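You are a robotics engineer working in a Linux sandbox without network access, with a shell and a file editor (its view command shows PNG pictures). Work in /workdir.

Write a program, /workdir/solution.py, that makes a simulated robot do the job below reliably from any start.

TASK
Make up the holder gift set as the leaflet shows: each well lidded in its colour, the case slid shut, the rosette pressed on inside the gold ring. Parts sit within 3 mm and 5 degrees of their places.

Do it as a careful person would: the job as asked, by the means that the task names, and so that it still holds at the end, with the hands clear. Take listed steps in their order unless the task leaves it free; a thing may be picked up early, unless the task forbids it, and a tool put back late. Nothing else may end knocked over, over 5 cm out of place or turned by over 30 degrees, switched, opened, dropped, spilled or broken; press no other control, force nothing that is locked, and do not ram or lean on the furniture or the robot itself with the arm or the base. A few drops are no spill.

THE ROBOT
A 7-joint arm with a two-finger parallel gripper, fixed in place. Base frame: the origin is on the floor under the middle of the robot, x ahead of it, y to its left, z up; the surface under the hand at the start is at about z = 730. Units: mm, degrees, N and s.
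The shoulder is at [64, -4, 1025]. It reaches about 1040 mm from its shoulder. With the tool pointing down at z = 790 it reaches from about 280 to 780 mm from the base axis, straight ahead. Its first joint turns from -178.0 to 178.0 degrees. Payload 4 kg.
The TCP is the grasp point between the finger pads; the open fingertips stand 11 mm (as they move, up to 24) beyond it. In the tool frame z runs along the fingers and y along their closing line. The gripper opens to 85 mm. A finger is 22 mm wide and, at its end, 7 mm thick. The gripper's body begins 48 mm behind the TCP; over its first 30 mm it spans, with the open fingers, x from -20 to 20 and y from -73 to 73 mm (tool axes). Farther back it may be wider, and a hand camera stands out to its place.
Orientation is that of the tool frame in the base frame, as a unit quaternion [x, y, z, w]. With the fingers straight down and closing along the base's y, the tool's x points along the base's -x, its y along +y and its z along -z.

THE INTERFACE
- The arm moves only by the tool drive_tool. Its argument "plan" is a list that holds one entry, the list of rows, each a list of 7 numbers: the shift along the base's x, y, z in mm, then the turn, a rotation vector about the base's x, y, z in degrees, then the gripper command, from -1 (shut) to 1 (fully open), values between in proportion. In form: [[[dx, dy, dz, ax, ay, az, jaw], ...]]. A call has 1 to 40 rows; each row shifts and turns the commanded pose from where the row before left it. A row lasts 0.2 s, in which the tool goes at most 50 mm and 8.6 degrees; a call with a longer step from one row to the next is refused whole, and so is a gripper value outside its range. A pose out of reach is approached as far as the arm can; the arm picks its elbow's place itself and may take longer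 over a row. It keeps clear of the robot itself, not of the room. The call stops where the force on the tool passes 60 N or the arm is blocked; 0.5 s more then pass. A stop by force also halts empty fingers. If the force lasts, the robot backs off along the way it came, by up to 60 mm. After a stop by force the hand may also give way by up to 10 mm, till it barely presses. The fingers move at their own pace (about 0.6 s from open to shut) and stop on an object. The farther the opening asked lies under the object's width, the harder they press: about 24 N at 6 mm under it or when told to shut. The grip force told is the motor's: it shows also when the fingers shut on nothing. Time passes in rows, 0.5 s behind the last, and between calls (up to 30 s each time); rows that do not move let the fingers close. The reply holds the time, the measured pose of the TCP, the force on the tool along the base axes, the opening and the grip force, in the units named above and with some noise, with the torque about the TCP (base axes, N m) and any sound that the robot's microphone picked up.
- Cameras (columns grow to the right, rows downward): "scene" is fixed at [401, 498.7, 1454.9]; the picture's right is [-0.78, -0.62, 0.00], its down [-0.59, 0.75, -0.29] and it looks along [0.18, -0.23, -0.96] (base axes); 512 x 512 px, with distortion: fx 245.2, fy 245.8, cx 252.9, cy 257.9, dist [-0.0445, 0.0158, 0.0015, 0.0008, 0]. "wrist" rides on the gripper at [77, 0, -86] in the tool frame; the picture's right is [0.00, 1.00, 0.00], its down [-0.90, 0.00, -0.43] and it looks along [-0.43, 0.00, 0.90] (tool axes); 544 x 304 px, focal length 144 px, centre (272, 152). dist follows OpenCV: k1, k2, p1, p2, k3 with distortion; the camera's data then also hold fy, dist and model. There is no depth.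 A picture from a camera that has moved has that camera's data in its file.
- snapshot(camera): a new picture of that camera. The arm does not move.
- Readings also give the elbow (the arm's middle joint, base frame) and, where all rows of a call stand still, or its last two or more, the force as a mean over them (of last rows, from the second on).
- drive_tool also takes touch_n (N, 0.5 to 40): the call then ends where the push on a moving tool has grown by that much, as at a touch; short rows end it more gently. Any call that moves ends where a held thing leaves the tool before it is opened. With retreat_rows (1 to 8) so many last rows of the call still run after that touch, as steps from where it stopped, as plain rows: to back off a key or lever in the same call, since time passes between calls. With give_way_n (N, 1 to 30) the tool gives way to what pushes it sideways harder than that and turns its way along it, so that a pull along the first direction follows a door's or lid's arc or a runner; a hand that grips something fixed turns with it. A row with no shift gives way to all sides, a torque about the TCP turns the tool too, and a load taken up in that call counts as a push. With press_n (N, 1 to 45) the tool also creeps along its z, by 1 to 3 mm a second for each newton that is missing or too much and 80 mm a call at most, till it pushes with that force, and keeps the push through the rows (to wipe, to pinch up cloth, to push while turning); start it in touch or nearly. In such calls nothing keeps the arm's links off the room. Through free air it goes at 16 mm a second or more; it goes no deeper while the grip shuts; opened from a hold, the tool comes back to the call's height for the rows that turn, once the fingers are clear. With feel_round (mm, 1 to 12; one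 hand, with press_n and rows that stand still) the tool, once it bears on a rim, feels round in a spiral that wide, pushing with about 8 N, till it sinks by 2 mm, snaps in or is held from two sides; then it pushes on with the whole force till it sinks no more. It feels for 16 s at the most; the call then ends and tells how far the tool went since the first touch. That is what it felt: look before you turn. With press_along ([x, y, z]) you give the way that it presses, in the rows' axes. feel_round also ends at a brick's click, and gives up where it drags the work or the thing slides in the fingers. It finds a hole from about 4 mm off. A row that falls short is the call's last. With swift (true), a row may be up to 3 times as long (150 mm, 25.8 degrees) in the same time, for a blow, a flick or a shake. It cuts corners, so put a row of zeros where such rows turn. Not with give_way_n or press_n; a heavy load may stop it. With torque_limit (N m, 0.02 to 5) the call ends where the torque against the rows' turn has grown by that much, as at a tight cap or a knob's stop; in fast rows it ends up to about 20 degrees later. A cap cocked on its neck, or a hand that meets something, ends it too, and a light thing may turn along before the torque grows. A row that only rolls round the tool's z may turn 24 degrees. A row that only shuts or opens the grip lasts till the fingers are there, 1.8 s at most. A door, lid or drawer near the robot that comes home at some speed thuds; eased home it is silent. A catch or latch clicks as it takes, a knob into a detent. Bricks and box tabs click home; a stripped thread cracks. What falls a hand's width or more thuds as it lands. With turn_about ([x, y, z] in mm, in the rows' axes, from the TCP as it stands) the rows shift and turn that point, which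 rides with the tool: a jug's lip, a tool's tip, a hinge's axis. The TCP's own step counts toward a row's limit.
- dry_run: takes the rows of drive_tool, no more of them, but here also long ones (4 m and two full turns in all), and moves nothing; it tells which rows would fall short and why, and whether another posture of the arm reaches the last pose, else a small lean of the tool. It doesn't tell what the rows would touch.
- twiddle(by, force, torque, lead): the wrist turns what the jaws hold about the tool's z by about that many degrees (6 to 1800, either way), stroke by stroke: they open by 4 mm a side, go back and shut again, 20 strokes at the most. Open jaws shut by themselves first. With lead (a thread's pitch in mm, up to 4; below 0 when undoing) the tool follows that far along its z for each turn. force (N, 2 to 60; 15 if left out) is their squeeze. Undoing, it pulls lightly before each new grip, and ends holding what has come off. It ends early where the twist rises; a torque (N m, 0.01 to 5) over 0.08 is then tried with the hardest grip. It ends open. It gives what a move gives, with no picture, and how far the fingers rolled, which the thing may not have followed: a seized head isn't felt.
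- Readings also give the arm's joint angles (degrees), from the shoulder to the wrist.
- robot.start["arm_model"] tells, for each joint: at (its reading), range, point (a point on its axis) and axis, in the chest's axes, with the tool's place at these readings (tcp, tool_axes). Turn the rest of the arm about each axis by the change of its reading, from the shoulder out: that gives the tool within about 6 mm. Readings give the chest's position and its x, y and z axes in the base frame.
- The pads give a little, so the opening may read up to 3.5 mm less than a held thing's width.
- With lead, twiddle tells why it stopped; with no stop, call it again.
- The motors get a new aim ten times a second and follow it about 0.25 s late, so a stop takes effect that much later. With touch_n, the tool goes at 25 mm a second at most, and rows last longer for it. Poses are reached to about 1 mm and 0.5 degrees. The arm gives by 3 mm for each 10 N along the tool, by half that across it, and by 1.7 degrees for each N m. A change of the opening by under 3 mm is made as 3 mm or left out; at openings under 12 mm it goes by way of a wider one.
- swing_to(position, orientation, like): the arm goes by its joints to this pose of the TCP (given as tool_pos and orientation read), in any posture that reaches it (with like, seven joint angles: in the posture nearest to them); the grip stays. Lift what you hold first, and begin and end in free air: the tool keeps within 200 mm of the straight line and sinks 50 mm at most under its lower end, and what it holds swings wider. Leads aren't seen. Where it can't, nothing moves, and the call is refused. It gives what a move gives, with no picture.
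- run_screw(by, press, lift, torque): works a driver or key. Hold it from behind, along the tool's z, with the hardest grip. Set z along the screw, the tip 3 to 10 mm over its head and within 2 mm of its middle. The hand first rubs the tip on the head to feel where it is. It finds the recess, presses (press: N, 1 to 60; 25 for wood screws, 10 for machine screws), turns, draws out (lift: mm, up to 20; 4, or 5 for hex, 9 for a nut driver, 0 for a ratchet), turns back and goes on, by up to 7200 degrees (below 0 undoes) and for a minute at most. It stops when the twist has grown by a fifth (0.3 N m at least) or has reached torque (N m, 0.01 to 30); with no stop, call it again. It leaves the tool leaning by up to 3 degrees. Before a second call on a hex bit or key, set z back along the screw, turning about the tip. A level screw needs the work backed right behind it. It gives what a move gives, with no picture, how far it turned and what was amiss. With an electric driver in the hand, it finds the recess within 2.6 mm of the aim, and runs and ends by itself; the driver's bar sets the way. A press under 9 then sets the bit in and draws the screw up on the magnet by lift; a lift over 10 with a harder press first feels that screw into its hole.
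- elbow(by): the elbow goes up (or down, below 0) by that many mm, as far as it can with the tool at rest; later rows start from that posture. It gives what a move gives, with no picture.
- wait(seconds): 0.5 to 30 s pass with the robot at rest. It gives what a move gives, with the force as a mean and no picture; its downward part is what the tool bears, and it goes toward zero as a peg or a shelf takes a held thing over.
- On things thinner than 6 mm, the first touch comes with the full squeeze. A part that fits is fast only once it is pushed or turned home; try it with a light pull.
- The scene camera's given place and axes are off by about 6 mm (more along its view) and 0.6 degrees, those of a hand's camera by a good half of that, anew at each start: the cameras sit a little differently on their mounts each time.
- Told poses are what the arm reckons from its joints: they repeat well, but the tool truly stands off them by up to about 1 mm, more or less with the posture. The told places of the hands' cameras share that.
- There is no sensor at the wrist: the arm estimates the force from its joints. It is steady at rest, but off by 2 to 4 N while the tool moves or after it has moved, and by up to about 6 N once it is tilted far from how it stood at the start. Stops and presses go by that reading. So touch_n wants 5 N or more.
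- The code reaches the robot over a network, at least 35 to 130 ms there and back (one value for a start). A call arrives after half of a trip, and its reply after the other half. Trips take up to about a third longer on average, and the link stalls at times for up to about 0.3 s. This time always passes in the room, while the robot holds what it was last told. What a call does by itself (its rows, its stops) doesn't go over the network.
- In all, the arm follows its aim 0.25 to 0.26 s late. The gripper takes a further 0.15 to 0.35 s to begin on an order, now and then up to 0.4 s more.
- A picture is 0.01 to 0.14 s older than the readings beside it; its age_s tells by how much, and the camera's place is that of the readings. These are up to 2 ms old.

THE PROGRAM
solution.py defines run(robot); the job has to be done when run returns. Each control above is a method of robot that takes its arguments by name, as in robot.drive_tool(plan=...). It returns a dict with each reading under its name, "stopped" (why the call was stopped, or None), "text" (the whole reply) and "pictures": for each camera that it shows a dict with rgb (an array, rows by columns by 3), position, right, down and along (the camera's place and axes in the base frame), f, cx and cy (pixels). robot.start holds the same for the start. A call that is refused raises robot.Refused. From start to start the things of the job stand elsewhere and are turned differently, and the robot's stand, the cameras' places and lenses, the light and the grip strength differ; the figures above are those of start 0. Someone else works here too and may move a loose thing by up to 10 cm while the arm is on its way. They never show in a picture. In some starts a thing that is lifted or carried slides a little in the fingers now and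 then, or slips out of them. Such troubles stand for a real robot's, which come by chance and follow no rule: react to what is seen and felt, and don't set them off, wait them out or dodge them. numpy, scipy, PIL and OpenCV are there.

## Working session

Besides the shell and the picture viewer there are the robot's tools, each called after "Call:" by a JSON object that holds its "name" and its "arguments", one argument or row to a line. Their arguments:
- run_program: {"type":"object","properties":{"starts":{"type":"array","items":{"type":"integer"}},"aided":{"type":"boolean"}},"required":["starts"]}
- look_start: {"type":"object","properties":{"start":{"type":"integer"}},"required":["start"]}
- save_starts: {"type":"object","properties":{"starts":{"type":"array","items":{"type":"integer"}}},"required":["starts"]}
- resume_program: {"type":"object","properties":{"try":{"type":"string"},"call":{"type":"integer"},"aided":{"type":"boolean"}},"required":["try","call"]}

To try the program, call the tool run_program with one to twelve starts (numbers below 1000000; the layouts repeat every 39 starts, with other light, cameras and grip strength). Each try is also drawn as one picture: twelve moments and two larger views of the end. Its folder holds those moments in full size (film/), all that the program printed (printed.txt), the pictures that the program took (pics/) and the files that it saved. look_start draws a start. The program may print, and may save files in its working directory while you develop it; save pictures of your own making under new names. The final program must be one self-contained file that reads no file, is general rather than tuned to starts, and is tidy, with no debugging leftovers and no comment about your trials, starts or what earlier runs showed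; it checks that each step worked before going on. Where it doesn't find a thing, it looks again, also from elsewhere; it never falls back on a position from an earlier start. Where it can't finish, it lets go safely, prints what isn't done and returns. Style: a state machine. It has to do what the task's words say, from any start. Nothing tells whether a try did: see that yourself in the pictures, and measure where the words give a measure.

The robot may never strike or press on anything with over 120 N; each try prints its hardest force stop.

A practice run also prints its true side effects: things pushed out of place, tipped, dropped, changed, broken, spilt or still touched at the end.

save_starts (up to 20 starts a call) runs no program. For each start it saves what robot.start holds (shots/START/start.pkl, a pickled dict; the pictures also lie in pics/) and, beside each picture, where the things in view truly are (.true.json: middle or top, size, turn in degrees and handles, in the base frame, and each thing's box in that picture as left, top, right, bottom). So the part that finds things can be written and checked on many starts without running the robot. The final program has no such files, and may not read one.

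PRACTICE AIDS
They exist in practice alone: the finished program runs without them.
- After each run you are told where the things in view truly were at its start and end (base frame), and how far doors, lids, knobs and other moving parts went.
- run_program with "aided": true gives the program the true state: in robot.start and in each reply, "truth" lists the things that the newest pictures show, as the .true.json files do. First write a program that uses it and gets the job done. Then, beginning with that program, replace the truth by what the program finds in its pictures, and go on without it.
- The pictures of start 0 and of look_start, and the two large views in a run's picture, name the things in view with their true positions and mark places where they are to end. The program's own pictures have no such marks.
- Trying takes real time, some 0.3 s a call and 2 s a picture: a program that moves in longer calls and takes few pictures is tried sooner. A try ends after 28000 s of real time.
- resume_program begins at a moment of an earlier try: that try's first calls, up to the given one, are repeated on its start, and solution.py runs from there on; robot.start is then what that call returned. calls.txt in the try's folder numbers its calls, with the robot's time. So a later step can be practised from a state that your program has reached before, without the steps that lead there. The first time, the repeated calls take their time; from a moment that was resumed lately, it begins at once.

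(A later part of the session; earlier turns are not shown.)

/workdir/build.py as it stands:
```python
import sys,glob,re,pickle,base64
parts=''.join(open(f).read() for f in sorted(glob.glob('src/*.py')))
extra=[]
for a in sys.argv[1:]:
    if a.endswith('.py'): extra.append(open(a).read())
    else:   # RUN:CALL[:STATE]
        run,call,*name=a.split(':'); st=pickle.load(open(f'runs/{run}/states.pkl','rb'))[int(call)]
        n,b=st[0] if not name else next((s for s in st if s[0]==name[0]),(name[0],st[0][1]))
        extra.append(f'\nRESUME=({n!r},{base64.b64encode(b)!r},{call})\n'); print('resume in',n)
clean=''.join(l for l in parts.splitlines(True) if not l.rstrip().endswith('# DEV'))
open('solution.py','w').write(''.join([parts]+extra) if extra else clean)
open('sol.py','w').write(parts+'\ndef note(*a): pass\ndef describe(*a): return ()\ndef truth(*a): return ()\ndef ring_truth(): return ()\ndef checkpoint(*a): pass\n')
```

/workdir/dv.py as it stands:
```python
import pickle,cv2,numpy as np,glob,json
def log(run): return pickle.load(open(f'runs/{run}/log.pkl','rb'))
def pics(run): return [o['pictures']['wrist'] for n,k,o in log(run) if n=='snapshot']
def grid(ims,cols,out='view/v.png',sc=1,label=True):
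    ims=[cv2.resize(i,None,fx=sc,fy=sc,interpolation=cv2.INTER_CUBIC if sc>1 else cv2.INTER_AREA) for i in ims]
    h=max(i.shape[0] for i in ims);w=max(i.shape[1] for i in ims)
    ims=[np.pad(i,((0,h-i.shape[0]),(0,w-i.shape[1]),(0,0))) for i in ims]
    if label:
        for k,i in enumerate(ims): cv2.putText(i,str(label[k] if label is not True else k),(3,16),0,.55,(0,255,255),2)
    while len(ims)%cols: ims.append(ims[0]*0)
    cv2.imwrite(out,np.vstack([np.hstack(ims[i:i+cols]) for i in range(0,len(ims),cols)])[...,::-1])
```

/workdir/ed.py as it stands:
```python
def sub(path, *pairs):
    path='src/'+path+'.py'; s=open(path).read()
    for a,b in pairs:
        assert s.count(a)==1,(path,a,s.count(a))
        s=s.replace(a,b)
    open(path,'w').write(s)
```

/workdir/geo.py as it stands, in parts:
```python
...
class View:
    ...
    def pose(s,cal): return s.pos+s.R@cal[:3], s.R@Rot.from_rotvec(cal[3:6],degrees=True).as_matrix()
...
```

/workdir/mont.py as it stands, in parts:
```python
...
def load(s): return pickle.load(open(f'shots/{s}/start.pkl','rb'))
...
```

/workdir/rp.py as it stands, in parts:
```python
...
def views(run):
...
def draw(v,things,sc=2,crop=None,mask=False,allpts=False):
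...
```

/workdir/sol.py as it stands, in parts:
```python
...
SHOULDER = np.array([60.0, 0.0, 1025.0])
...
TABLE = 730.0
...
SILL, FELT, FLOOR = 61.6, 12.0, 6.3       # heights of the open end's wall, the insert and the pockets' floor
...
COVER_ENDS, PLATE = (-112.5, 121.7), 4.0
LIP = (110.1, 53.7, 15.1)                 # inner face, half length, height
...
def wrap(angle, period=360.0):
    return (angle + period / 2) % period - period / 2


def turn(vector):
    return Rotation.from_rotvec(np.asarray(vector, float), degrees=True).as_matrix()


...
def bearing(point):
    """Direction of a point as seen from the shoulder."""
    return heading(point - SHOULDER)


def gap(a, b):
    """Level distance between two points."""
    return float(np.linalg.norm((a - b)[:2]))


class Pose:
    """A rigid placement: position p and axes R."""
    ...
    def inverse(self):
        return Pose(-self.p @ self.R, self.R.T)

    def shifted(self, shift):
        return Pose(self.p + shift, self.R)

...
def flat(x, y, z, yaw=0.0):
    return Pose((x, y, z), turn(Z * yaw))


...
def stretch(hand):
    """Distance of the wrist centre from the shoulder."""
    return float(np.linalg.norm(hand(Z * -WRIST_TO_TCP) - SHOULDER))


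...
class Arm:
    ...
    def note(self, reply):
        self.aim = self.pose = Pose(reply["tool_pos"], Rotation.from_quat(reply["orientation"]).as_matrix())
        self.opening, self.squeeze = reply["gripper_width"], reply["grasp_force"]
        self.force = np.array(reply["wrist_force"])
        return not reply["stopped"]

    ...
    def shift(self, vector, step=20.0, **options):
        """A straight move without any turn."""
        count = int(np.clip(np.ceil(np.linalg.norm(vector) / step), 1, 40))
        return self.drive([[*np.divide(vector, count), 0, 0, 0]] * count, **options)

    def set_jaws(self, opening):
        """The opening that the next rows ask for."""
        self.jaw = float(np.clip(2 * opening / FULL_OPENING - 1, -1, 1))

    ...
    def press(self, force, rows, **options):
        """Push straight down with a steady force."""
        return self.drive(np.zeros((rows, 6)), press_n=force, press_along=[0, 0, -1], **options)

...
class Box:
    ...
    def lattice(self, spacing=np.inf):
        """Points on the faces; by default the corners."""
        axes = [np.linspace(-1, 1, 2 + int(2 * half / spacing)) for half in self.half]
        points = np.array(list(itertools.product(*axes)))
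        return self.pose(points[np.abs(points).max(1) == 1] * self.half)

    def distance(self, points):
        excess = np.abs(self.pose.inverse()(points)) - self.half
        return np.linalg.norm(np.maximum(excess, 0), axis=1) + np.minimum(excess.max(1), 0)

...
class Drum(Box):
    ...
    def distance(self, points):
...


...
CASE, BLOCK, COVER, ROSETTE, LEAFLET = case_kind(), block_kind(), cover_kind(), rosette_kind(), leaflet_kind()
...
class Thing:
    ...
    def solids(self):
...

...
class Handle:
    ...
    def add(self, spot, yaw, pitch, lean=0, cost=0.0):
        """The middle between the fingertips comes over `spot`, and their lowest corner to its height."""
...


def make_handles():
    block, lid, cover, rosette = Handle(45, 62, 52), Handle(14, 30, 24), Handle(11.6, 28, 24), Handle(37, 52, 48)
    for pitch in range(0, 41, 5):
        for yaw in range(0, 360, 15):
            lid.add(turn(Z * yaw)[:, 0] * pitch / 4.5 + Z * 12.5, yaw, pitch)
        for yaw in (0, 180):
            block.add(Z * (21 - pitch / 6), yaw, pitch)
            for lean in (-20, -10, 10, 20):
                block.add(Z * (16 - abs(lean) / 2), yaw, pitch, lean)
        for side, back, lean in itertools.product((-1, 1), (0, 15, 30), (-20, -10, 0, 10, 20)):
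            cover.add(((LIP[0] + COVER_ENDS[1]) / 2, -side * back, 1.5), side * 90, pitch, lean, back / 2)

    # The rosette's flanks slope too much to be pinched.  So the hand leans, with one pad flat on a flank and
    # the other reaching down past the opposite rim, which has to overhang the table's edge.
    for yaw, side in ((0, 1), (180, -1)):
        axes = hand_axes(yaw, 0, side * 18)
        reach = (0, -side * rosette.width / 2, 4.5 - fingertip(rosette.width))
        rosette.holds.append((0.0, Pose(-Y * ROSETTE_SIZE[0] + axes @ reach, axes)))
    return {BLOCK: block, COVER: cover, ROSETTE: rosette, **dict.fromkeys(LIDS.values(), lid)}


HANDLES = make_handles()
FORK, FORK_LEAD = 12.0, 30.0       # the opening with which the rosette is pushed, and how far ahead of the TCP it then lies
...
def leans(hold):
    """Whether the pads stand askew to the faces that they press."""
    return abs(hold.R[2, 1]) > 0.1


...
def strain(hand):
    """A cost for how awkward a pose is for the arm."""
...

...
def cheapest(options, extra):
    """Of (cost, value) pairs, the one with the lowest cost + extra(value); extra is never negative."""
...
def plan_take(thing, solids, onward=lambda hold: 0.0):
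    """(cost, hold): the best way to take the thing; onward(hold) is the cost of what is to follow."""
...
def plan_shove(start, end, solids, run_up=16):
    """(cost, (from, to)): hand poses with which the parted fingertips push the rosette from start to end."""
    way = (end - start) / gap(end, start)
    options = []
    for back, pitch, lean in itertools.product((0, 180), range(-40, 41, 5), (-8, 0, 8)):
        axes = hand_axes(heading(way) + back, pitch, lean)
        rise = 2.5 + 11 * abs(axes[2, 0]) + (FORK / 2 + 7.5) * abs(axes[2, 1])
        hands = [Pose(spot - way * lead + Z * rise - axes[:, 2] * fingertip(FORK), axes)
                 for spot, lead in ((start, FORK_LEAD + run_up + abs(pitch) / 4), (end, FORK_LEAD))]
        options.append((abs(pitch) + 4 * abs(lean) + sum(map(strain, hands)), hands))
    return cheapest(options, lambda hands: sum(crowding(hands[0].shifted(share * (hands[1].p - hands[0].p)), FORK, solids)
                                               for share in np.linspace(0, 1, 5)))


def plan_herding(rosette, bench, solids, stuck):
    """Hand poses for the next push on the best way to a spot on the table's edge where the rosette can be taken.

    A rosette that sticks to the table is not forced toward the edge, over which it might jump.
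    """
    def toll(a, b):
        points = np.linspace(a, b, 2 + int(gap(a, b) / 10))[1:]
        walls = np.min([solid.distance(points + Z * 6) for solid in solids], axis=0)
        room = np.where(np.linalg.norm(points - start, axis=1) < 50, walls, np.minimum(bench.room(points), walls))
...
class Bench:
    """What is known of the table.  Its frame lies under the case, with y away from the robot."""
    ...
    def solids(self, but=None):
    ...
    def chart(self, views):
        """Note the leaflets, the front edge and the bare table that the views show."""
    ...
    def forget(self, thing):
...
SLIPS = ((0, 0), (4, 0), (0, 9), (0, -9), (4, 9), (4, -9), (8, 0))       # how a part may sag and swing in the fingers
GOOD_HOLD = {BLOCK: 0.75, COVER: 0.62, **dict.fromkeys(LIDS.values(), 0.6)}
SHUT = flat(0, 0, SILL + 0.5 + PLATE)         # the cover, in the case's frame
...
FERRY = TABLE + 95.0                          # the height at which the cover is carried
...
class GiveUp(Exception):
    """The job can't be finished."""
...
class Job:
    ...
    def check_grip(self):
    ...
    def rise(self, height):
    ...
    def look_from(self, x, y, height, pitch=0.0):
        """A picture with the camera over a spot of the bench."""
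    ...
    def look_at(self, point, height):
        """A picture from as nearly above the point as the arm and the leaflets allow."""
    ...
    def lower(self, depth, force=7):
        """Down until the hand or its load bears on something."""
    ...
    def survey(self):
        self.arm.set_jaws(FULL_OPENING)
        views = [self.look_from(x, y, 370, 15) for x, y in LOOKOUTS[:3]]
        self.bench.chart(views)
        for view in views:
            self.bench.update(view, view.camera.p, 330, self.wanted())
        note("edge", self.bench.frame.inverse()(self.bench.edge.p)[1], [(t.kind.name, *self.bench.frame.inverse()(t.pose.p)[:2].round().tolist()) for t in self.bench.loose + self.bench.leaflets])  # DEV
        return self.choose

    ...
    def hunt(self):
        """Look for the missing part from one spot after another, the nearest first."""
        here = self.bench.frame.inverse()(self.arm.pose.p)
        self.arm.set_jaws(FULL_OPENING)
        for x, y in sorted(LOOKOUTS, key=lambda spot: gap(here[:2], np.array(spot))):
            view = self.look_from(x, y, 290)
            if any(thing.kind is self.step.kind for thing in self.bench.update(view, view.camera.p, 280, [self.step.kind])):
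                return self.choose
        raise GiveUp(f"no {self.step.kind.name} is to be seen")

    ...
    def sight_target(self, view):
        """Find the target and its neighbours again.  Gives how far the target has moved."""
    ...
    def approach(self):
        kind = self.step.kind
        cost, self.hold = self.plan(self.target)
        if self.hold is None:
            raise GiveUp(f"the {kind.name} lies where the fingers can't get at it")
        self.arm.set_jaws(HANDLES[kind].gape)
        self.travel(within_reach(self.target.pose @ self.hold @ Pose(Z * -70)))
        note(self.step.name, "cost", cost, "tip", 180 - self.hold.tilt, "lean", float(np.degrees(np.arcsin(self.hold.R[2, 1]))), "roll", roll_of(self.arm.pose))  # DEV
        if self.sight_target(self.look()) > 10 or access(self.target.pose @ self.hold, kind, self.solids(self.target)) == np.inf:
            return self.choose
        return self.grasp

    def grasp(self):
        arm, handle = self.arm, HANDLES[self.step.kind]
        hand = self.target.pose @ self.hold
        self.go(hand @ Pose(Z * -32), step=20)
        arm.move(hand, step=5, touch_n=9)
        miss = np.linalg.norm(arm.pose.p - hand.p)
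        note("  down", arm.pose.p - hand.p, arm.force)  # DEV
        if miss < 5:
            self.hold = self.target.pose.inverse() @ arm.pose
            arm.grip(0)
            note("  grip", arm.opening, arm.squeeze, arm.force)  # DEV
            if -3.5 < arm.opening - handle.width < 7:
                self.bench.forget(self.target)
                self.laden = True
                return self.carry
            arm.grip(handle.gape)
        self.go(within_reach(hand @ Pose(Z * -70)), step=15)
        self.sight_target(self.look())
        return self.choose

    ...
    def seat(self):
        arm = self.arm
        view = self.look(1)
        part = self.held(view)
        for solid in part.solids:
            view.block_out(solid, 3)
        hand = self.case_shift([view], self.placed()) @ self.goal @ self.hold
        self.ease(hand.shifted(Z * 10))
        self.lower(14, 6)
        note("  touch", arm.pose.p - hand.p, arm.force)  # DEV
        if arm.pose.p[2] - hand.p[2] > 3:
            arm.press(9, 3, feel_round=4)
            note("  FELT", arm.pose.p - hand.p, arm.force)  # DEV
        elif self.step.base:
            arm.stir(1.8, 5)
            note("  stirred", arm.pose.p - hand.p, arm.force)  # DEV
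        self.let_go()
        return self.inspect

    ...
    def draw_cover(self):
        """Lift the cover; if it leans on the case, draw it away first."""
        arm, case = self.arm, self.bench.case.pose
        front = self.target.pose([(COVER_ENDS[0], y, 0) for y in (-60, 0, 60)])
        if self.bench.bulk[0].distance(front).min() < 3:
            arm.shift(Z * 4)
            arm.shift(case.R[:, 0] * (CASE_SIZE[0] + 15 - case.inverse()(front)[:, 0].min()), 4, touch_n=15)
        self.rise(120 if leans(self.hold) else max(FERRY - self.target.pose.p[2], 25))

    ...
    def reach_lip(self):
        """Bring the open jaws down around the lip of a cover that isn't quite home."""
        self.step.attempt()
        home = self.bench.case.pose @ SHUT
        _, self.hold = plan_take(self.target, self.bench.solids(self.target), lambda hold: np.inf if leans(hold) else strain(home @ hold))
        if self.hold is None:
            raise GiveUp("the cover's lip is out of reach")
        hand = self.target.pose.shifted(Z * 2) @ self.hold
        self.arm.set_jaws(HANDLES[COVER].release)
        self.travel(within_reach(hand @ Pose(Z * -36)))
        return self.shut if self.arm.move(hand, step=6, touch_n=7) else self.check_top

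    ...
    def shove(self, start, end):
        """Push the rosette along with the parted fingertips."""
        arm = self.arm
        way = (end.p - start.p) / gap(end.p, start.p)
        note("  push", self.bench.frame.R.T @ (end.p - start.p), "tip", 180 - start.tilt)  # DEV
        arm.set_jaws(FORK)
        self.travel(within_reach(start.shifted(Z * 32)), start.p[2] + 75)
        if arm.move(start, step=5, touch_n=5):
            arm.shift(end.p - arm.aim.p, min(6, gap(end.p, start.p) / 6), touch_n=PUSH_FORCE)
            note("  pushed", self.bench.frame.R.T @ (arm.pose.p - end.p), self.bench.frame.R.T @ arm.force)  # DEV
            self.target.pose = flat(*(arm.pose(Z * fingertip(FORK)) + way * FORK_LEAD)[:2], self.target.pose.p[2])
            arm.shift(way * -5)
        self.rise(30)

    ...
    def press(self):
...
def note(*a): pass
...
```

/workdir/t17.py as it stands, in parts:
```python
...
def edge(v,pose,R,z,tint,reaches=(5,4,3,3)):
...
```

View /workdir/view/v.png

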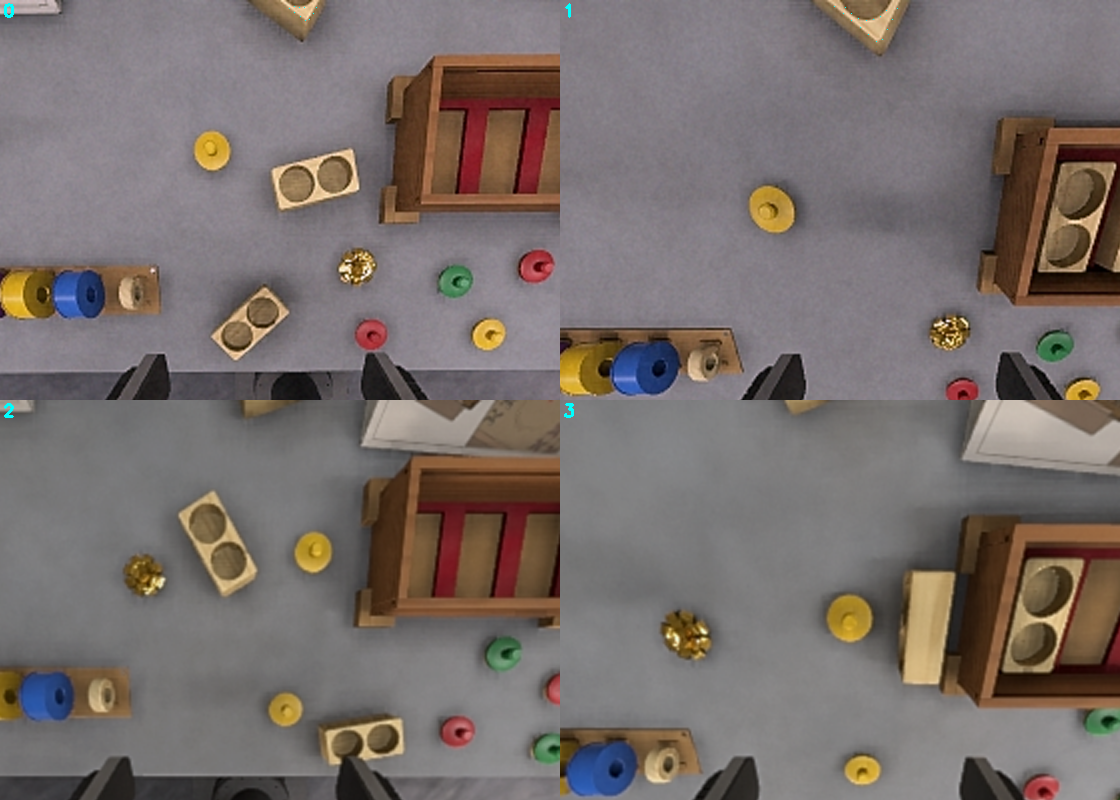

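```bash
cd /workdir; python3 - <<'E'
from dv import *
from sol import *
import glob,re
np.set_printoptions(suppress=True,precision=0,linewidth=200)
for d in sorted(glob.glob('runs/0*')):
    run=d[5:]
    try: L=log(run)
    except: continue
    if L[0][2]['t']>1 : continue
    c=[t for n,k,o in L for t in (o.get('truth') or []) if 'case' in t['name']]
    if not c: continue
    I=flat(*c[0]['centre'][:2],730,-45).inverse()
    ev=[]
    for i,(n,k,o) in enumerate(L):
        if o.get('stopped') and 'held thing' in o['stopped'] and L[i-1][2].get('grasp_force',L[i-2][2].get('grasp_force',0))>10:
            j=i-1
            while j>0 and L[j][2].get('grasp_force',99)>10: j-=1
            w=[L[q][2].get('gripper_width') for q in (i-1,i-2) if 'gripper_width' in L[q][2]][0]
            ev.append((i,'w',w,'t',round(o['t']-L[j+1][2]['t'],1),'from',I(L[j+1][2]['tool_pos']),'at',I(o['tool_pos'])))
    n=len([1 for (a,b) in zip(L,L[1:]) if a[2].get('grasp_force',99)<5 and b[2].get('grasp_force',0)>10 and b[2]['gripper_width']>5])
    if n>3 or ev: print(run,'grips',n,*ev)
E
python3 tr.py 051_start18 30 40 block | cut -c1-200; sed -n '/\[2[0-9]\] == grasp/,/\[64\]/p' runs/051_start18/notes.txt | cut -c1-150 | head -50
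```

```text
008_start13 grips 6
009_start13 grips 10
038_start13 grips 4
041_start0 grips 10 (184, 'w', 11.9, 't', 9.0, 'from', array([ 205., -193.,   45.]), 'at', array([378., -12., 161.]))
041_start13 grips 12
042_start1 grips 10
042_start2 grips 10
042_start3 grips 11
042_start4 grips 10
042_start5 grips 11 (188, 'w', 12.0, 't', 1.4, 'from', array([ 335., -204.,   51.]), 'at', array([ 334., -204.,  117.]))
042_start6 grips 10
042_start7 grips 10
042_start8 grips 12 (190, 'w', 12.1, 't', 8.8, 'from', array([289., -16.,  32.]), 'at', array([ 176., -164.,  160.])) (200, 'w', 12.1, 't', 1.7, 'from', array([ 221., -191.,   47.]), 'at', array([ 221., -191.,  150.]))
051_start10 grips 10
051_start11 grips 10 (166, 'w', 14.4, 't', 4.6, 'from', array([-191.,  -23.,   37.]), 'at', array([-97., -23., 135.]))
051_start12 grips 10
051_start14 grips 10
051_start15 grips 12
051_start18 grips 2 (25, 'w', 44.7, 't', 4.5, 'from', array([-300.,    7.,   43.]), 'at', array([-72.,   1., 134.]))
051_start9 grips 10
30 drive [-110.8  -55.4  126.9] op 60.3 g 0.0 F [0.2 0.5 0.5]  n=3 | [-164.    -8.5   22. ] yaw 89 tilt 90 [730.0, 775.0]
31 snaps  | [-164.    -8.5   22. ] yaw 89 tilt 90 [730.0, 775.0]
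32 drive [-30.  -56.  127.3] op 60.3 g 0.1 F [0.2 0.1 0.1]  n=7 | [-164.    -8.5   22. ] yaw 89 tilt 90 [730.0, 775.0]
33 snaps  | [-164.    -8.5   22. ] yaw 89 tilt 90 [730.0, 775.0]
34 drive [ 280.1 -159.9  265.5] op 85.3 g 0.2 F [-0.6 -1.3 -0.5]  n=14 | [-123. -215.   16.] yaw 10 tilt 0 [730.0, 763.0]
35 snaps  | [-123. -215.   16.] yaw 10 tilt 0 [730.0, 763.0]
36 drive [  -1.3 -160.3  265.8] op 85.3 g 0.1 F [ 1.6 -0.6  0.1]  n=11 | [-123. -215.   16.] yaw 10 tilt 0 [730.0, 763.0]
37 snaps  | [-123. -215.   16.] yaw 10 tilt 0 [730.0, 763.0]
38 drive [-280.5 -159.7  265.4] op 85.3 g 0.1 F [ 1.8 -1.3  1.5]  n=11 | [-123. -215.   16.] yaw 10 tilt 0 [730.0, 763.0]
39 snaps  | [-123. -215.   16.] yaw 10 tilt 0 [730.0, 763.0]
40 drive [-123.  -214.5  112.8] op 62.4 g 0.1 F [ 0.6 -0.1  0.2]  n=15 | [-123. -215.   16.] yaw 10 tilt 0 [730.0, 763.0]
```

```bash
cd /workdir; ls shots | wc -l; python3 - <<'E'
import json,glob,pickle
from sol import *
np.set_printoptions(suppress=True,precision=0,linewidth=200)
rows=[]
for s in range(39):
    T=[]
    for f in glob.glob(f'shots/{s}/**/*.true.json',recursive=True):
        j=json.load(open(f)); T+= j if isinstance(j,list) else j.get('things',[])
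    c=[t for t in T if 'case' in t['name']][0]; I=flat(*c['centre'][:2],730,-45).inverse()
    v=[t for t in T if 'slid' in t['name']]
    if not v: print(s,'none'); continue
    v=v[0]; P=flat(*v['centre'],v['yaw'])@Pose((-4.6,0,-5.5))
    lip=P((116,0,0))
    costs=sorted((cost+strain(P@h),cost) for cost,h in HANDLES[COVER].holds)
    print(s,I(P.p),round(v['yaw']+45),v.get('tilt'),'lip dist',round(gap(lip,SHOULDER)),'rel',round(wrap(v['yaw']-bearing(lip))),'cost',np.round(costs[0]),end=' | ' if s%2==0 else '\n')
E
python3 - <<'E'
from rp import *
V,case=views('051_start11'); cs=list(V)
grid([draw(V[c],[],2) for c in (cs[5],cs[-3])],1)
E
```

```text
40
0 [ 287. -110.   12.] -131 4 lip dist 520 rel 173 cost [7. 0.] | Traceback (most recent call last):
  File "<stdin>", line 9, in <module>
IndexError: list index out of range
```

View /workdir/view/v.png

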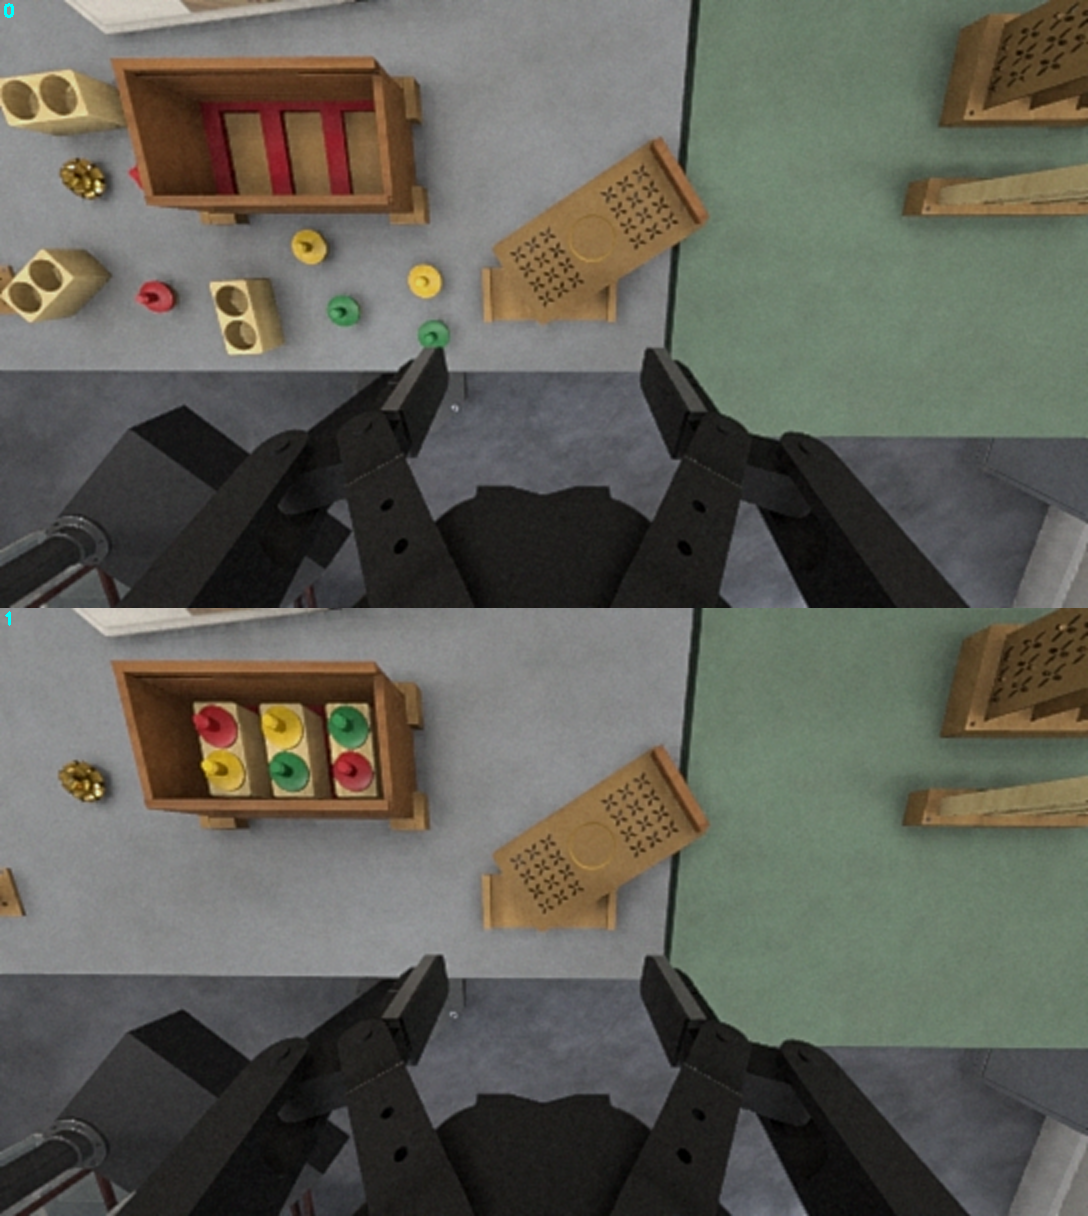

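```bash
cd /workdir; ls shots/1; cat lay.py | head -20; python3 - <<'E'
import json,glob,pickle
from sol import *
np.set_printoptions(suppress=True,precision=0,linewidth=200)
for s in range(39):
    T=[]
    for f in glob.glob(f'shots/{s}/**/*.true.json',recursive=True):
        j=json.load(open(f)); T+= j if isinstance(j,list) else j.get('things',[])
    c=[t for t in T if 'case' in t['name']]; v=[t for t in T if 'slid' in t['name']]
    if not v or not c: print(s,'none',len(v),len(c),end=' | '); continue
    I=flat(*c[0]['centre'][:2],730,-45).inverse()
    v=v[0]; P=flat(*v['centre'],v['yaw'])@Pose((-4.6,0,-5.5))
    lip=P((116,0,0))
    costs=sorted((cost+strain(P@h),cost) for cost,h in HANDLES[COVER].holds)
    if gap(lip,SHOULDER)>700: print(s,I(P.p),round(v['yaw']+45),v.get('tilt'),'lip dist',round(gap(lip,SHOULDER)),'rel',round(wrap(v['yaw']-bearing(lip))),'cost',np.round(costs[0]))
E
```

```text
pics
start.pkl
from sol import *
import json
def layout(s):
    T=[]
    for c in ('scene','wrist'):
        j=json.load(open(f'shots/{s}/pics/000_{c}.true.json'))
        j=j if isinstance(j,list) else j.get('things',j)
        for t in j:
            if not any(u['name']==t['name'] and np.allclose(u['centre'],t['centre'],atol=2) for u in T): T.append(t)
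    return T
if __name__=='__main__':
  import matplotlib
1 none 2 0 | 3 [359. -96.  14.] 127 5 lip dist 770 rel 65 cost [17. 15.]
4 none 2 0 | 5 none 2 0 | 6 [ 316. -133.   16.] 32 6 lip dist 783 rel -19 cost [64. 50.]
7 [ 344. -139.   16.] -6 0 lip dist 768 rel -40 cost [27. 20.]
8 none 2 0 | 11 [338. -95.  12.] 33 7 lip dist 860 rel -7 cost [inf  0.]
12 none 2 0 | 14 none 2 0 | 15 none 2 0 | 17 none 2 0 | 18 [ 278. -103.   12.] 109 3 lip dist 762 rel 52 cost [18. 15.]
19 [ 285. -167.   16.] 0 0 lip dist 711 rel -36 cost [10.  5.]
21 [ 380. -189.   16.] 10 5 lip dist 763 rel -18 cost [53. 40.]
24 none 2 0 | 27 none 2 0 | 29 none 2 0 | 30 none 2 0 | 31 none 2 0 | 33 [ 322. -162.   16.] 14 0 lip dist 772 rel -17 cost [58. 45.]
34 none 2 0 | 35 none 2 0 | 36 none 2 0 | 37 none 2 0 | 38 [ 321. -181.   16.] 20 0 lip dist 722 rel -13 cost [25. 10.]
```

```bash
cd /workdir; awk '/LOST/{f=1} f' runs/051_start11/notes.txt | grep -v "==\|down\|grip" | cut -c1-170 | head -14; grep -B8 LOST runs/051_start11/notes.txt | cut -c1-150 | head -9;  for r in 042_start1 042_start2 042_start3 042_start4 042_start5 042_start6 042_start7 042_start8 051_start9 051_start10 051_start11 051_start12 051_start14 051_start15 051_start16; do echo -n "$r "; awk '/block in pocket/{b=$5} /lid on the/{b=""} b!="" && /touch|FELT/{printf "%s:%s ", b, $0}' runs/$r/notes.txt | sed -E 's/\[[0-9]+\] +//g; s/\] \[[^]]*\]/]/g; s/ +/ /g; s/touch//g'; echo; done
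```

```text
[166]   LOST at [-98.4 -22.5  98. ]
[170]   lies ERR [-29.3  -2.5  65.8] yaw 0.0 tilt 0
[174]   case 0.61 [ 0.1  0.  -0.2] [0.  0.  0.1]
[174]   result 0.11 [ 0.3  1.  -0.3] [-0.5  0.2  0. ] ERR [ -0.3 -43.6  -0.1] yaw -0.0 tilt 0
[180] edge -273.00 [('cover', 337.0, -96.0), ('red lid', -170.0, -54.0), ('rosette', -278.0, -21.0)]
[181] red lid on the near well of block 3 cost 16.83 tip 0.00 lean 0.00 roll -38.70
[182]   seen red lid 1.00 [-170.5  -54.     0. ] ERR [ 0.3  0.1 -0.2] yaw -0.0 tilt 0
[187]   held red lid 0.89 2 [ 0.3 -0.5  0. ] [-0.  0. -0.] 14.40 ERR [0.4 0.7 0.3] yaw 0.0 tilt 1
[189]   held red lid 0.75 2 [-0.2  0.2  0. ] [ 0. -0. -0.] 14.40 ERR [ 0.6 -0.6 -0.3] yaw -0.0 tilt 1
[189]   case 0.56 [-0.7  0.1 -0.2] [0. 0. 0.]
[191]   touch [ 0.4  0.4 -0.3] [-1.8  0.4  5.5]
[192]   stirred [ 1.4  0.1 -0.4] [-0.5  0.6  4.1]
[198]   case 0.62 [-0.  -0.1 -0.3] [0.  0.  0.1]
[198]   result 1.00 [ 1.   1.4 -0.6] [ 0.9 -0.6  0. ] ERR [ 0.9 -0.4 -0.4] yaw -0.0 tilt 0
[160] == grasp
[162]   down [0.1 0.3 0.1] [1.3 0.3 0. ]
[163]   grip 14.40 28.30 [1.1 0.6 0.6]
[163] == carry
[165]   held red lid 0.80 2 [ 0.7 -0.6  0. ] [0. 0. 0.] 14.40 ERR [0.1 0.4 0. ] yaw -0.0 tilt 1
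[166]    STOP stopped in row 9: the held thing left the tool; the commanded pose is now the measured one
[166]    SOUND heard: thud
[166] == recover
[166]   LOST at [-98.4 -22.5  98. ]
042_start1 1: [-0.4 0.6 -0.2] 2: [ 0.4 -0.2 7.5] 2:FELT [-3. 1. 0.3] 3: [0.1 0. 0.4] 
042_start2 1: [ 0.3 0.2 -0.4] 2: [-0.2 -0.4 6.6] 2:FELT [-3.5 0.4 -0.5] 3: [0.9 0.1 0. ] 
042_start3 1: [ 0. -0.1 -1.5] 2: [-0.2 0.1 -0.3] 3: [-0.2 0.3 -0.3] 
042_start4 1: [ 0.4 -0.1 6.9] 1:FELT [-1.6 -1.4 -0.2] 2: [ 0.3 -0.1 7.5] 2:FELT [-3. 1.2 -0.1] 3: [-0. -0.3 1.5] 
042_start5 1: [ 0.3 -0.4 -0.3] 2: [ 0. 0.8 -0.1] 3: [-0. 0.2 0.7] 
042_start6 1: [-0.1 -0. -1.1] 2: [ 0.6 0.5 -0.4] 3: [0.1 0.4 0.1] 
042_start7 1: [-0.3 0.1 -0.1] 2: [-0.5 0. 0.5] 3: [-0.2 0.3 0.7] 
042_start8 1: [0.9 0. 1.4] 2: [-0.1 0. 0.8] 3: [0.3 0.4 1.2] 
051_start9 1: [0. 0. 0.9] 2: [ 0.3 -0.1 1. ] 3: [0.8 0.3 1.4] 
051_start10 1: [ 0.3 -0.3 -0.9] 2: [0.2 0.3 0.4] 3: [-0.2 -0.1 -0.2] 
051_start11 1: [0.3 0.6 0.1] 2: [0. 0.4 0.6] 3: [0.3 0.2 1.1] 
051_start12 1: [-0.1 -0.1 0.7] 2: [0. 0.3 0.4] 3: [-0.2 -0.5 1. ] 
051_start14 1: [ 0.1 0.7 -0.1] 2: [0.1 0.6 0.3] 3: [1. 0.8 1.6] 
051_start15 1: [ 0.4 -0.4 7.3] 1:FELT [-4.5 0.4 3.9] 1: [ 0.3 -0. 6.2] 1:FELT [-2.5 1.3 -1.5] 2: [0.2 0.1 5.6] 2:FELT [0.2 1.3 4.8] 3: [-0.1 0.4 0.9] 
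051_start16 1: [-0.6 -0. 0. ] 2: [-0.2 0.1 0.8] 
```

```bash
cd /workdir; for r in 042_start1 042_start2 042_start4 051_start15; do echo "# $r"; grep -m1 "\] case" runs/$r/notes.txt | cut -c1-200;  grep -B7 -A6 FELT runs/$r/notes.txt | grep "held\|case\|FELT\|touch\|result" | cut -c1-150 | sed -E 's/ +/ /g' | head -18; done
```

```text
# 042_start1
[11] case [560.66, 319.42, 730.0] -45.11 0.70 [3.2, -0.915, -1.352, 0.305, 0.017, 0.141] ERR [ 0.2 -0.7  0.5] yaw -0.1 tilt 0
[41] held block 0.83 2 [ 0.4 -0.2 -0.5] [-0.8 -0.3 0.1] 44.90 ERR [ 0.8 -1.3 0.5] yaw -0.4 tilt 0
[43] held block 0.92 2 [ 0.2 -0. -0.4] [ 0.3 0.4 -0.1] 44.90 ERR [ 0.5 -0.7 1. ] yaw -0.3 tilt 1
[43] case 0.63 [-0. -0.3 0. ] [ 0. 0. -0.]
[45] touch [ 0.4 -0.2 7.5] [0.4 0.3 0.5]
[46] STOP stopped in row 3: it sank and bears again, or is held from two sides; the commanded pose is now the measured o
[46] FELT [-3. 1. 0.3] [ 0.4 -0.1 2. ]
[52] case 0.51 [-1.1 -1.1 0. ] [0. 0. 0.]
[52] result 0.99 [-1.1 0.9 0.3] [-0.2 0.2 0.1] ERR [1.4 0.4 0.9] yaw -0.0 tilt 0
# 042_start2
[11] case [489.44, 320.16, 730.0] -45.19 0.76 [-0.697, 1.589, 0.68, -0.162, 0.159, 0.313] ERR [-0.5 -0.3  0.5] yaw -0.2 tilt 0
[41] held block 0.88 2 [ 0.6 -1. 5.2] [ 0.3 -0.9 -0.1] 44.80 ERR [ 0. -1.6 0.4] yaw 0.2 tilt 0
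[43] held block 0.93 2 [-0.3 0.1 -0. ] [-0.1 0.2 0.1] 44.80 ERR [-0.9 -0.8 0.9] yaw 0.4 tilt 1
[43] case 0.67 [0.6 0.4 0.6] [ 0. 0. -0.]
[45] touch [-0.2 -0.4 6.6] [-0.6 -0.5 -0.5]
[46] STOP stopped in row 3: it sank and bears again, or is held from two sides; the commanded pose is now the measured o
[46] FELT [-3.5 0.4 -0.5] [-0.9 1.5 -1. ]
[52] case 0.59 [-0.5 -1.3 -0. ] [ 0. 0. -0.]
[52] result 0.99 [-1. 0.8 0.3] [-0.2 0.2 0.1] ERR [0.7 0.9 0.9] yaw -0.1 tilt 0
# 042_start4
[11] case [490.61, 319.33, 730.0] -45.15 0.70 [3.659, -1.296, 1.934, -0.094, 0.042, -0.029] ERR [ 0.9 -0.   0.5] yaw -0.1 tilt 0
[24] held block 0.96 2 [ 0.9 0. -0.5] [-0.1 -0.1 0.4] 44.90 ERR [ 0.5 -1.3 0.4] yaw 0.0 tilt 0
[26] held block 0.91 2 [ 0.1 0. -0.1] [-0.4 -0.1 -0.2] 44.90 ERR [ 0.9 -1. 0.6] yaw 0.2 tilt 4
[26] case 0.58 [-0. -0.5 0.3] [ 0. 0. -0.]
[28] touch [ 0.4 -0.1 6.9] [ 1.7 -0.5 0.6]
[29] STOP stopped in row 3: it sank and bears again, or is held from two sides; the commanded pose is now the measured o
[29] FELT [-1.6 -1.4 -0.2] [ 2.1 0.3 -0.7]
[35] case 0.57 [ 1. -1.4 0.3] [0. 0. 0.1]
[35] result 0.98 [-0.9 -0.8 -0.1] [-0.1 0.2 -0.2] ERR [-0.5 0.7 0.5] yaw -0.3 tilt 0
[42] held block 0.90 2 [ 0.1 0.7 -0.6] [-0.2 -0.3 0.5] 44.90 ERR [ 0.2 -1. -0.2] yaw -0.4 tilt 0
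[44] held block 0.92 2 [ 0.2 -0. -0.2] [-0.2 0.2 -0. ] 44.90 ERR [ 0.8 -1.1 0.5] yaw -0.4 tilt 1
[44] case 0.60 [ 0.8 -1.2 -0. ] [0. 0. 0.]
[46] touch [ 0.3 -0.1 7.5] [ 0.6 0.5 -0.2]
[47] STOP stopped in row 3: it sank and bears again, or is held from two sides; the commanded pose is now the measured o
[47] FELT [-3. 1.2 -0.1] [ 1.2 -1.2 1. ]
[53] case 0.52 [-0.3 -1.1 -0.1] [0. 0. 0.]
[53] result 0.99 [-1. 0.8 0.5] [-0.6 -0.2 -0.1] ERR [1.4 0.4 1.1] yaw -0.2 tilt 0
# 051_start15
[11] case [596.9, 285.59, 730.0] -45.08 0.79 [-0.96, -2.051, -0.19, 0.104, 0.12, -0.086] ERR [0.2 1.1 0.5] yaw -0.1 tilt 0
[24] held block 0.84 2 [-1.1 -0.2 -0. ] [-0.5 -0.3 -0.1] 44.90 ERR [ 0. -0.5 -0.6] yaw -0.1 tilt 0
[26] held block 0.90 2 [ 0.3 -0. -0.4] [-0. 0.2 0.1] 44.90 ERR [0.6 0.6 0.2] yaw -0.3 tilt 4
[26] case 0.67 [ 0.4 -0.4 0. ] [0. 0. 0.]
[28] touch [ 0.4 -0.4 7.3] [-0.3 0.3 0.7]
[29] STOP stopped in row 3: it sank and bears again, or is held from two sides; the commanded pose is now the measured o
[29] FELT [-4.5 0.4 3.9] [0.3 1.2 0.3]
[35] case 0.66 [ 0.4 -1.3 0.3] [0. 0. 0.1]
[35] result 1.00 [-0.9 4.7 4.1] [ 9.2 -0.2 0. ] ERR [0.1 1.6 0.4] yaw -0.1 tilt 10
[54] held block 0.86 2 [-0.2 0.4 0.3] [ 0.3 -0.6 0.4] 45.10 ERR [ 0.4 0.4 -0. ] yaw 0.6 tilt 0
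[56] held block 0.91 2 [ 0.1 0. -0.2] [-0.3 -0. 0.1] 45.10 ERR [-0. 0.8 -0.2] yaw 0.0 tilt 4
[56] case 0.68 [ 0.1 -1.2 0.2] [0. 0. 0.1]
[58] touch [ 0.3 -0. 6.2] [ 0. -0.4 1. ]
[59] FELT [-2.5 1.3 -1.5] [ 0.8 -1.9 9.5]
[65] case 0.66 [-0.8 -1.1 0.1] [0. 0. 0.]
[65] result 0.98 [-0.1 -0. 0.4] [-0. -0.1 -0.9] ERR [0.9 2.5 1. ] yaw -0.0 tilt 0
[80] held block 0.92 2 [-0.3 -0.6 -0.3] [-0.5 -0.1 0.3] 44.90 ERR [0. 0.4 0.8] yaw 0.1 tilt 0
[82] held block 0.88 2 [-0. -0. -0.1] [ 0.3 -0. -0. ] 44.90 ERR [0.2 0.4 0.5] yaw 0.1 tilt 1
[82] case 0.67 [-0.7 -1.2 -0.2] [ 0. 0. -0.]
```

```bash
cd /workdir; cp -r src src_v3; python3 - <<'E'
from ed import sub
sub('g_plan',('''        for side, back, lean in itertools.product((-1, 1), (0, 15, 30), (-20, -10, 0, 10, 20)):
            cover.add(((LIP[0] + COVER_ENDS[1]) / 2, -side * back, 1.5), side * 90, pitch, lean, back / 2)
''','''        for side, back in itertools.product((-1, 1), (0, 15, 30)):
            cover.add(((LIP[0] + COVER_ENDS[1]) / 2, -side * back, 1.5), side * 90, pitch, cost=back / 2)
'''),
('itertools.product((0, 180), range(-40, 41, 5), (-8, 0, 8))','itertools.product((0, 180), range(-45, 46, 5), (-8, 0, 8))'),
('''def plan_herding(''','''def plan_haul(thing, bench, solids):
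    """Hand poses for a push that brings a part which can't be taken to where it can."""
    points = np.concatenate([solid.lattice(8) for solid in thing.solids])
    middle = (points.min(0) + points.max(0)) / 2
    options = []
    for angle, length in itertools.product(range(0, 360, 30), (40, 80, 120, 160)):
        way = turn(Z * (thing.pose.yaw + angle)) @ X
        moved = Thing(thing.kind, thing.pose.shifted(way * length))
        track = np.concatenate([points + way * stretch for stretch in range(20, length + 1, 40)])
        if min(solid.distance(track).min() for solid in solids) > 0 and bench.edge.inverse()(moved.pose.p)[1] > 60:
            ahead, aside = ((points - middle) @ np.c_[way, np.cross(Z, way)]).T
            rear = ahead[np.abs(aside) < 14].min()
            height = max(points[(np.abs(aside) < 14) & (ahead < rear + 15), 2].min(), TABLE)
            start = np.r_[middle[:2], height] + way * (rear + FORK_LEAD - 11)
            cost = length / 4 + 0.1 * gap(moved.pose.p, bench.frame(Y * -130)) + plan_take(moved, solids)[0]
            options.append((cost, (start, start + way * length, solids, 26)))
    cost, push = cheapest(options, lambda push: plan_shove(*push)[0])
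    return plan_shove(*push)[1] if cost < np.inf else None


def plan_herding('''))
sub('h_job',('self.look_from(x, y, 370, 15)','self.look_from(x, y, 370, 24)'),('self.look_from(x, y, 290)','self.look_from(x, y, 290, 20)'),
('''            raise GiveUp(f"the {kind.name} lies where the fingers can't get at it")
''','''            return self.haul
'''),
('''    def grasp(self):
''','''    def haul(self):
        """Push a part that is out of reach or hemmed in to a better spot."""
        self.arm.set_jaws(60)
        if self.sight_target(self.look_at(self.target.pose.p, 230)) > 10:
            return self.choose
        hands = plan_haul(self.target, self.bench, self.solids(self.target))
        if hands is None:
            raise GiveUp(f"the {self.step.kind.name} lies where the fingers can't get at it")
        self.shove(*hands)
        self.bench.forget(self.target)
        return self.survey

    def grasp(self):
'''),
('self.rise(120 if leans(self.hold) else max(FERRY - self.target.pose.p[2], 25))','self.rise(max(FERRY - self.target.pose.p[2], 25))'),
('lambda hold: np.inf if leans(hold) else strain(home @ hold))','lambda hold: strain(home @ hold))'),
('''        self.lower(14, 6)
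        note("  touch", arm.pose.p - hand.p, arm.force)  # DEV
        if arm.pose.p[2] - hand.p[2] > 3:
            arm.press(9, 3, feel_round=4)
            note("  FELT", arm.pose.p - hand.p, arm.force)  # DEV
        elif self.step.base:
''','''        for offset in RETRIES:
            arm.shift(hand.p + self.bench.frame.R @ (*offset, 10) - arm.aim.p)
            self.lower(14, 6)
            note("  touch", offset, arm.pose.p - hand.p, arm.force)  # DEV
            self.check_grip()
            if arm.pose.p[2] - hand.p[2] < 3:
                break
        else:
            arm.press(9, 3, feel_round=4)
            note("  FELT", arm.pose.p - hand.p, arm.force)  # DEV
        if self.step.base:
'''),
('''GOOD_HOLD =''','''RETRIES = ((0, 0), (-1.4, -0.5), (0.5, 1.4), (1.4, -0.5), (-1.1, 1.1), (0, -1.6), (0, 0))      # where to feel for a pocket or well
GOOD_HOLD ='''),
('"""Push the rosette along with the parted fingertips."""','"""Push the target along with the parted fingertips."""'))
E
python3 build.py dev.py; python3 - <<'E'
from sol import *
import time
np.set_printoptions(suppress=True,precision=0,linewidth=200)
case=Thing(CASE,flat(596,286,730,-45))
from rp import *
V,case=views('051_start11'); b=Bench(case); b.chart([V[c] for c in (13,15,17)])
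cov=Thing(COVER,case.pose@flat(337,-96,12,33)@Pose(R=turn(Y*7)))
t=time.time(); h=plan_haul(cov,b,b.solids()); print(time.time()-t,[(case.pose.inverse()(x.p),180-x.tilt,stretch(x)) for x in h])
E
```

```text
Traceback (most recent call last):
  File "<stdin>", line 8, in <module>
TypeError: 'NoneType' object is not iterable
```

```bash
cd /workdir; sed -i 's/points + way \* stretch for stretch in range/points + way * far for far in range/' src/g_plan.py; python3 build.py dev.py; python3 - <<'E'
from rp import *
np.set_printoptions(suppress=True,precision=0,linewidth=200)
V,case=views('051_start11'); b=Bench(case); b.chart([V[c] for c in (13,15,17)])
cov=Thing(COVER,case.pose@flat(337,-96,12,33)@Pose(R=turn(Y*7)))
print(case.pose.inverse()(SHOULDER))
for ang in (120,150,180,210,240):
  for L in (80,120,160,200):
    m=Thing(COVER,cov.pose.shifted(turn(Z*(cov.pose.yaw+ang))@X*L)); print(ang,L,case.pose.inverse()(m.pose.p),round(plan_take(m,b.solids())[0],0) if plan_take(m,b.solids())[0]<1e9 else 'inf',end='; ')
  print()
way=-cov.pose.R[:,0]*(1,1,0); s=cov.pose((121.7-19,0,0)); s[2]=730
for ru in (26,16): print(plan_shove(s,s+way*160,b.solids(),ru)[0])
E
```

```text
[-227. -581.  295.]
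120 80 [266. -60.  12.] inf; 120 120 [230. -42.  12.] inf; 120 160 [194. -23.  12.] inf; 120 200 [159.  -5.  12.] inf; 
150 80 [ 257. -100.   12.] inf; 150 120 [ 217. -102.   12.] inf; 150 160 [ 177. -104.   12.] inf; 150 200 [ 137. -106.   12.] 46.0; 
180 80 [ 270. -140.   12.] inf; 180 120 [ 236. -161.   12.] inf; 180 160 [ 203. -183.   12.] inf; 180 200 [ 169. -205.   12.] 9.0; 
210 80 [ 301. -167.   12.] inf; 210 120 [ 283. -203.   12.] inf; 210 160 [ 264. -239.   12.] inf; 210 200 [ 246. -274.   12.] inf; 
240 80 [ 341. -176.   12.] inf; 240 120 [ 343. -216.   12.] inf; 240 160 [ 345. -256.   12.] inf; 240 200 [ 347. -296.   12.] inf; 
42.281238964242185
41.17039390395822
```

```bash
cd /workdir; python3 - <<'E'
from ed import sub
sub('g_plan',('(40, 80, 120, 160)):','(40, 80, 120)):'),
('''            cost = length / 4 + 0.1 * gap(moved.pose.p, bench.frame(Y * -130)) + plan_take(moved, solids)[0]
''','''            farness = min(stretch(moved.pose @ hold) for _, hold in HANDLES[thing.kind].holds)
            cost = length / 4 + 0.1 * gap(moved.pose.p, bench.frame(Y * -130)) + min(plan_take(moved, solids)[0], farness)
'''),('can\'t be taken to where it can."""','can\'t be taken to where it can, or else nearer."""'))
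E
python3 build.py dev.py; python3 - <<'E'
from rp import *
import time
np.set_printoptions(suppress=True,precision=0,linewidth=200)
V,case=views('051_start11'); b=Bench(case); b.chart([V[c] for c in (13,15,17)])
cov=Thing(COVER,case.pose@flat(337,-96,12,33)@Pose(R=turn(Y*7)))
t=time.time(); h=plan_haul(cov,b,b.solids()); print(time.time()-t,[(case.pose.inverse()(x.p),180-x.tilt,stretch(x)) for x in h])
E
```

```text
0.13129711151123047 [(array([466., -12.,  28.]), 39.99999999999997, 699.9209847656658), (array([335., -97.,  28.]), 39.99999999999997, 546.1468213048092)]
```

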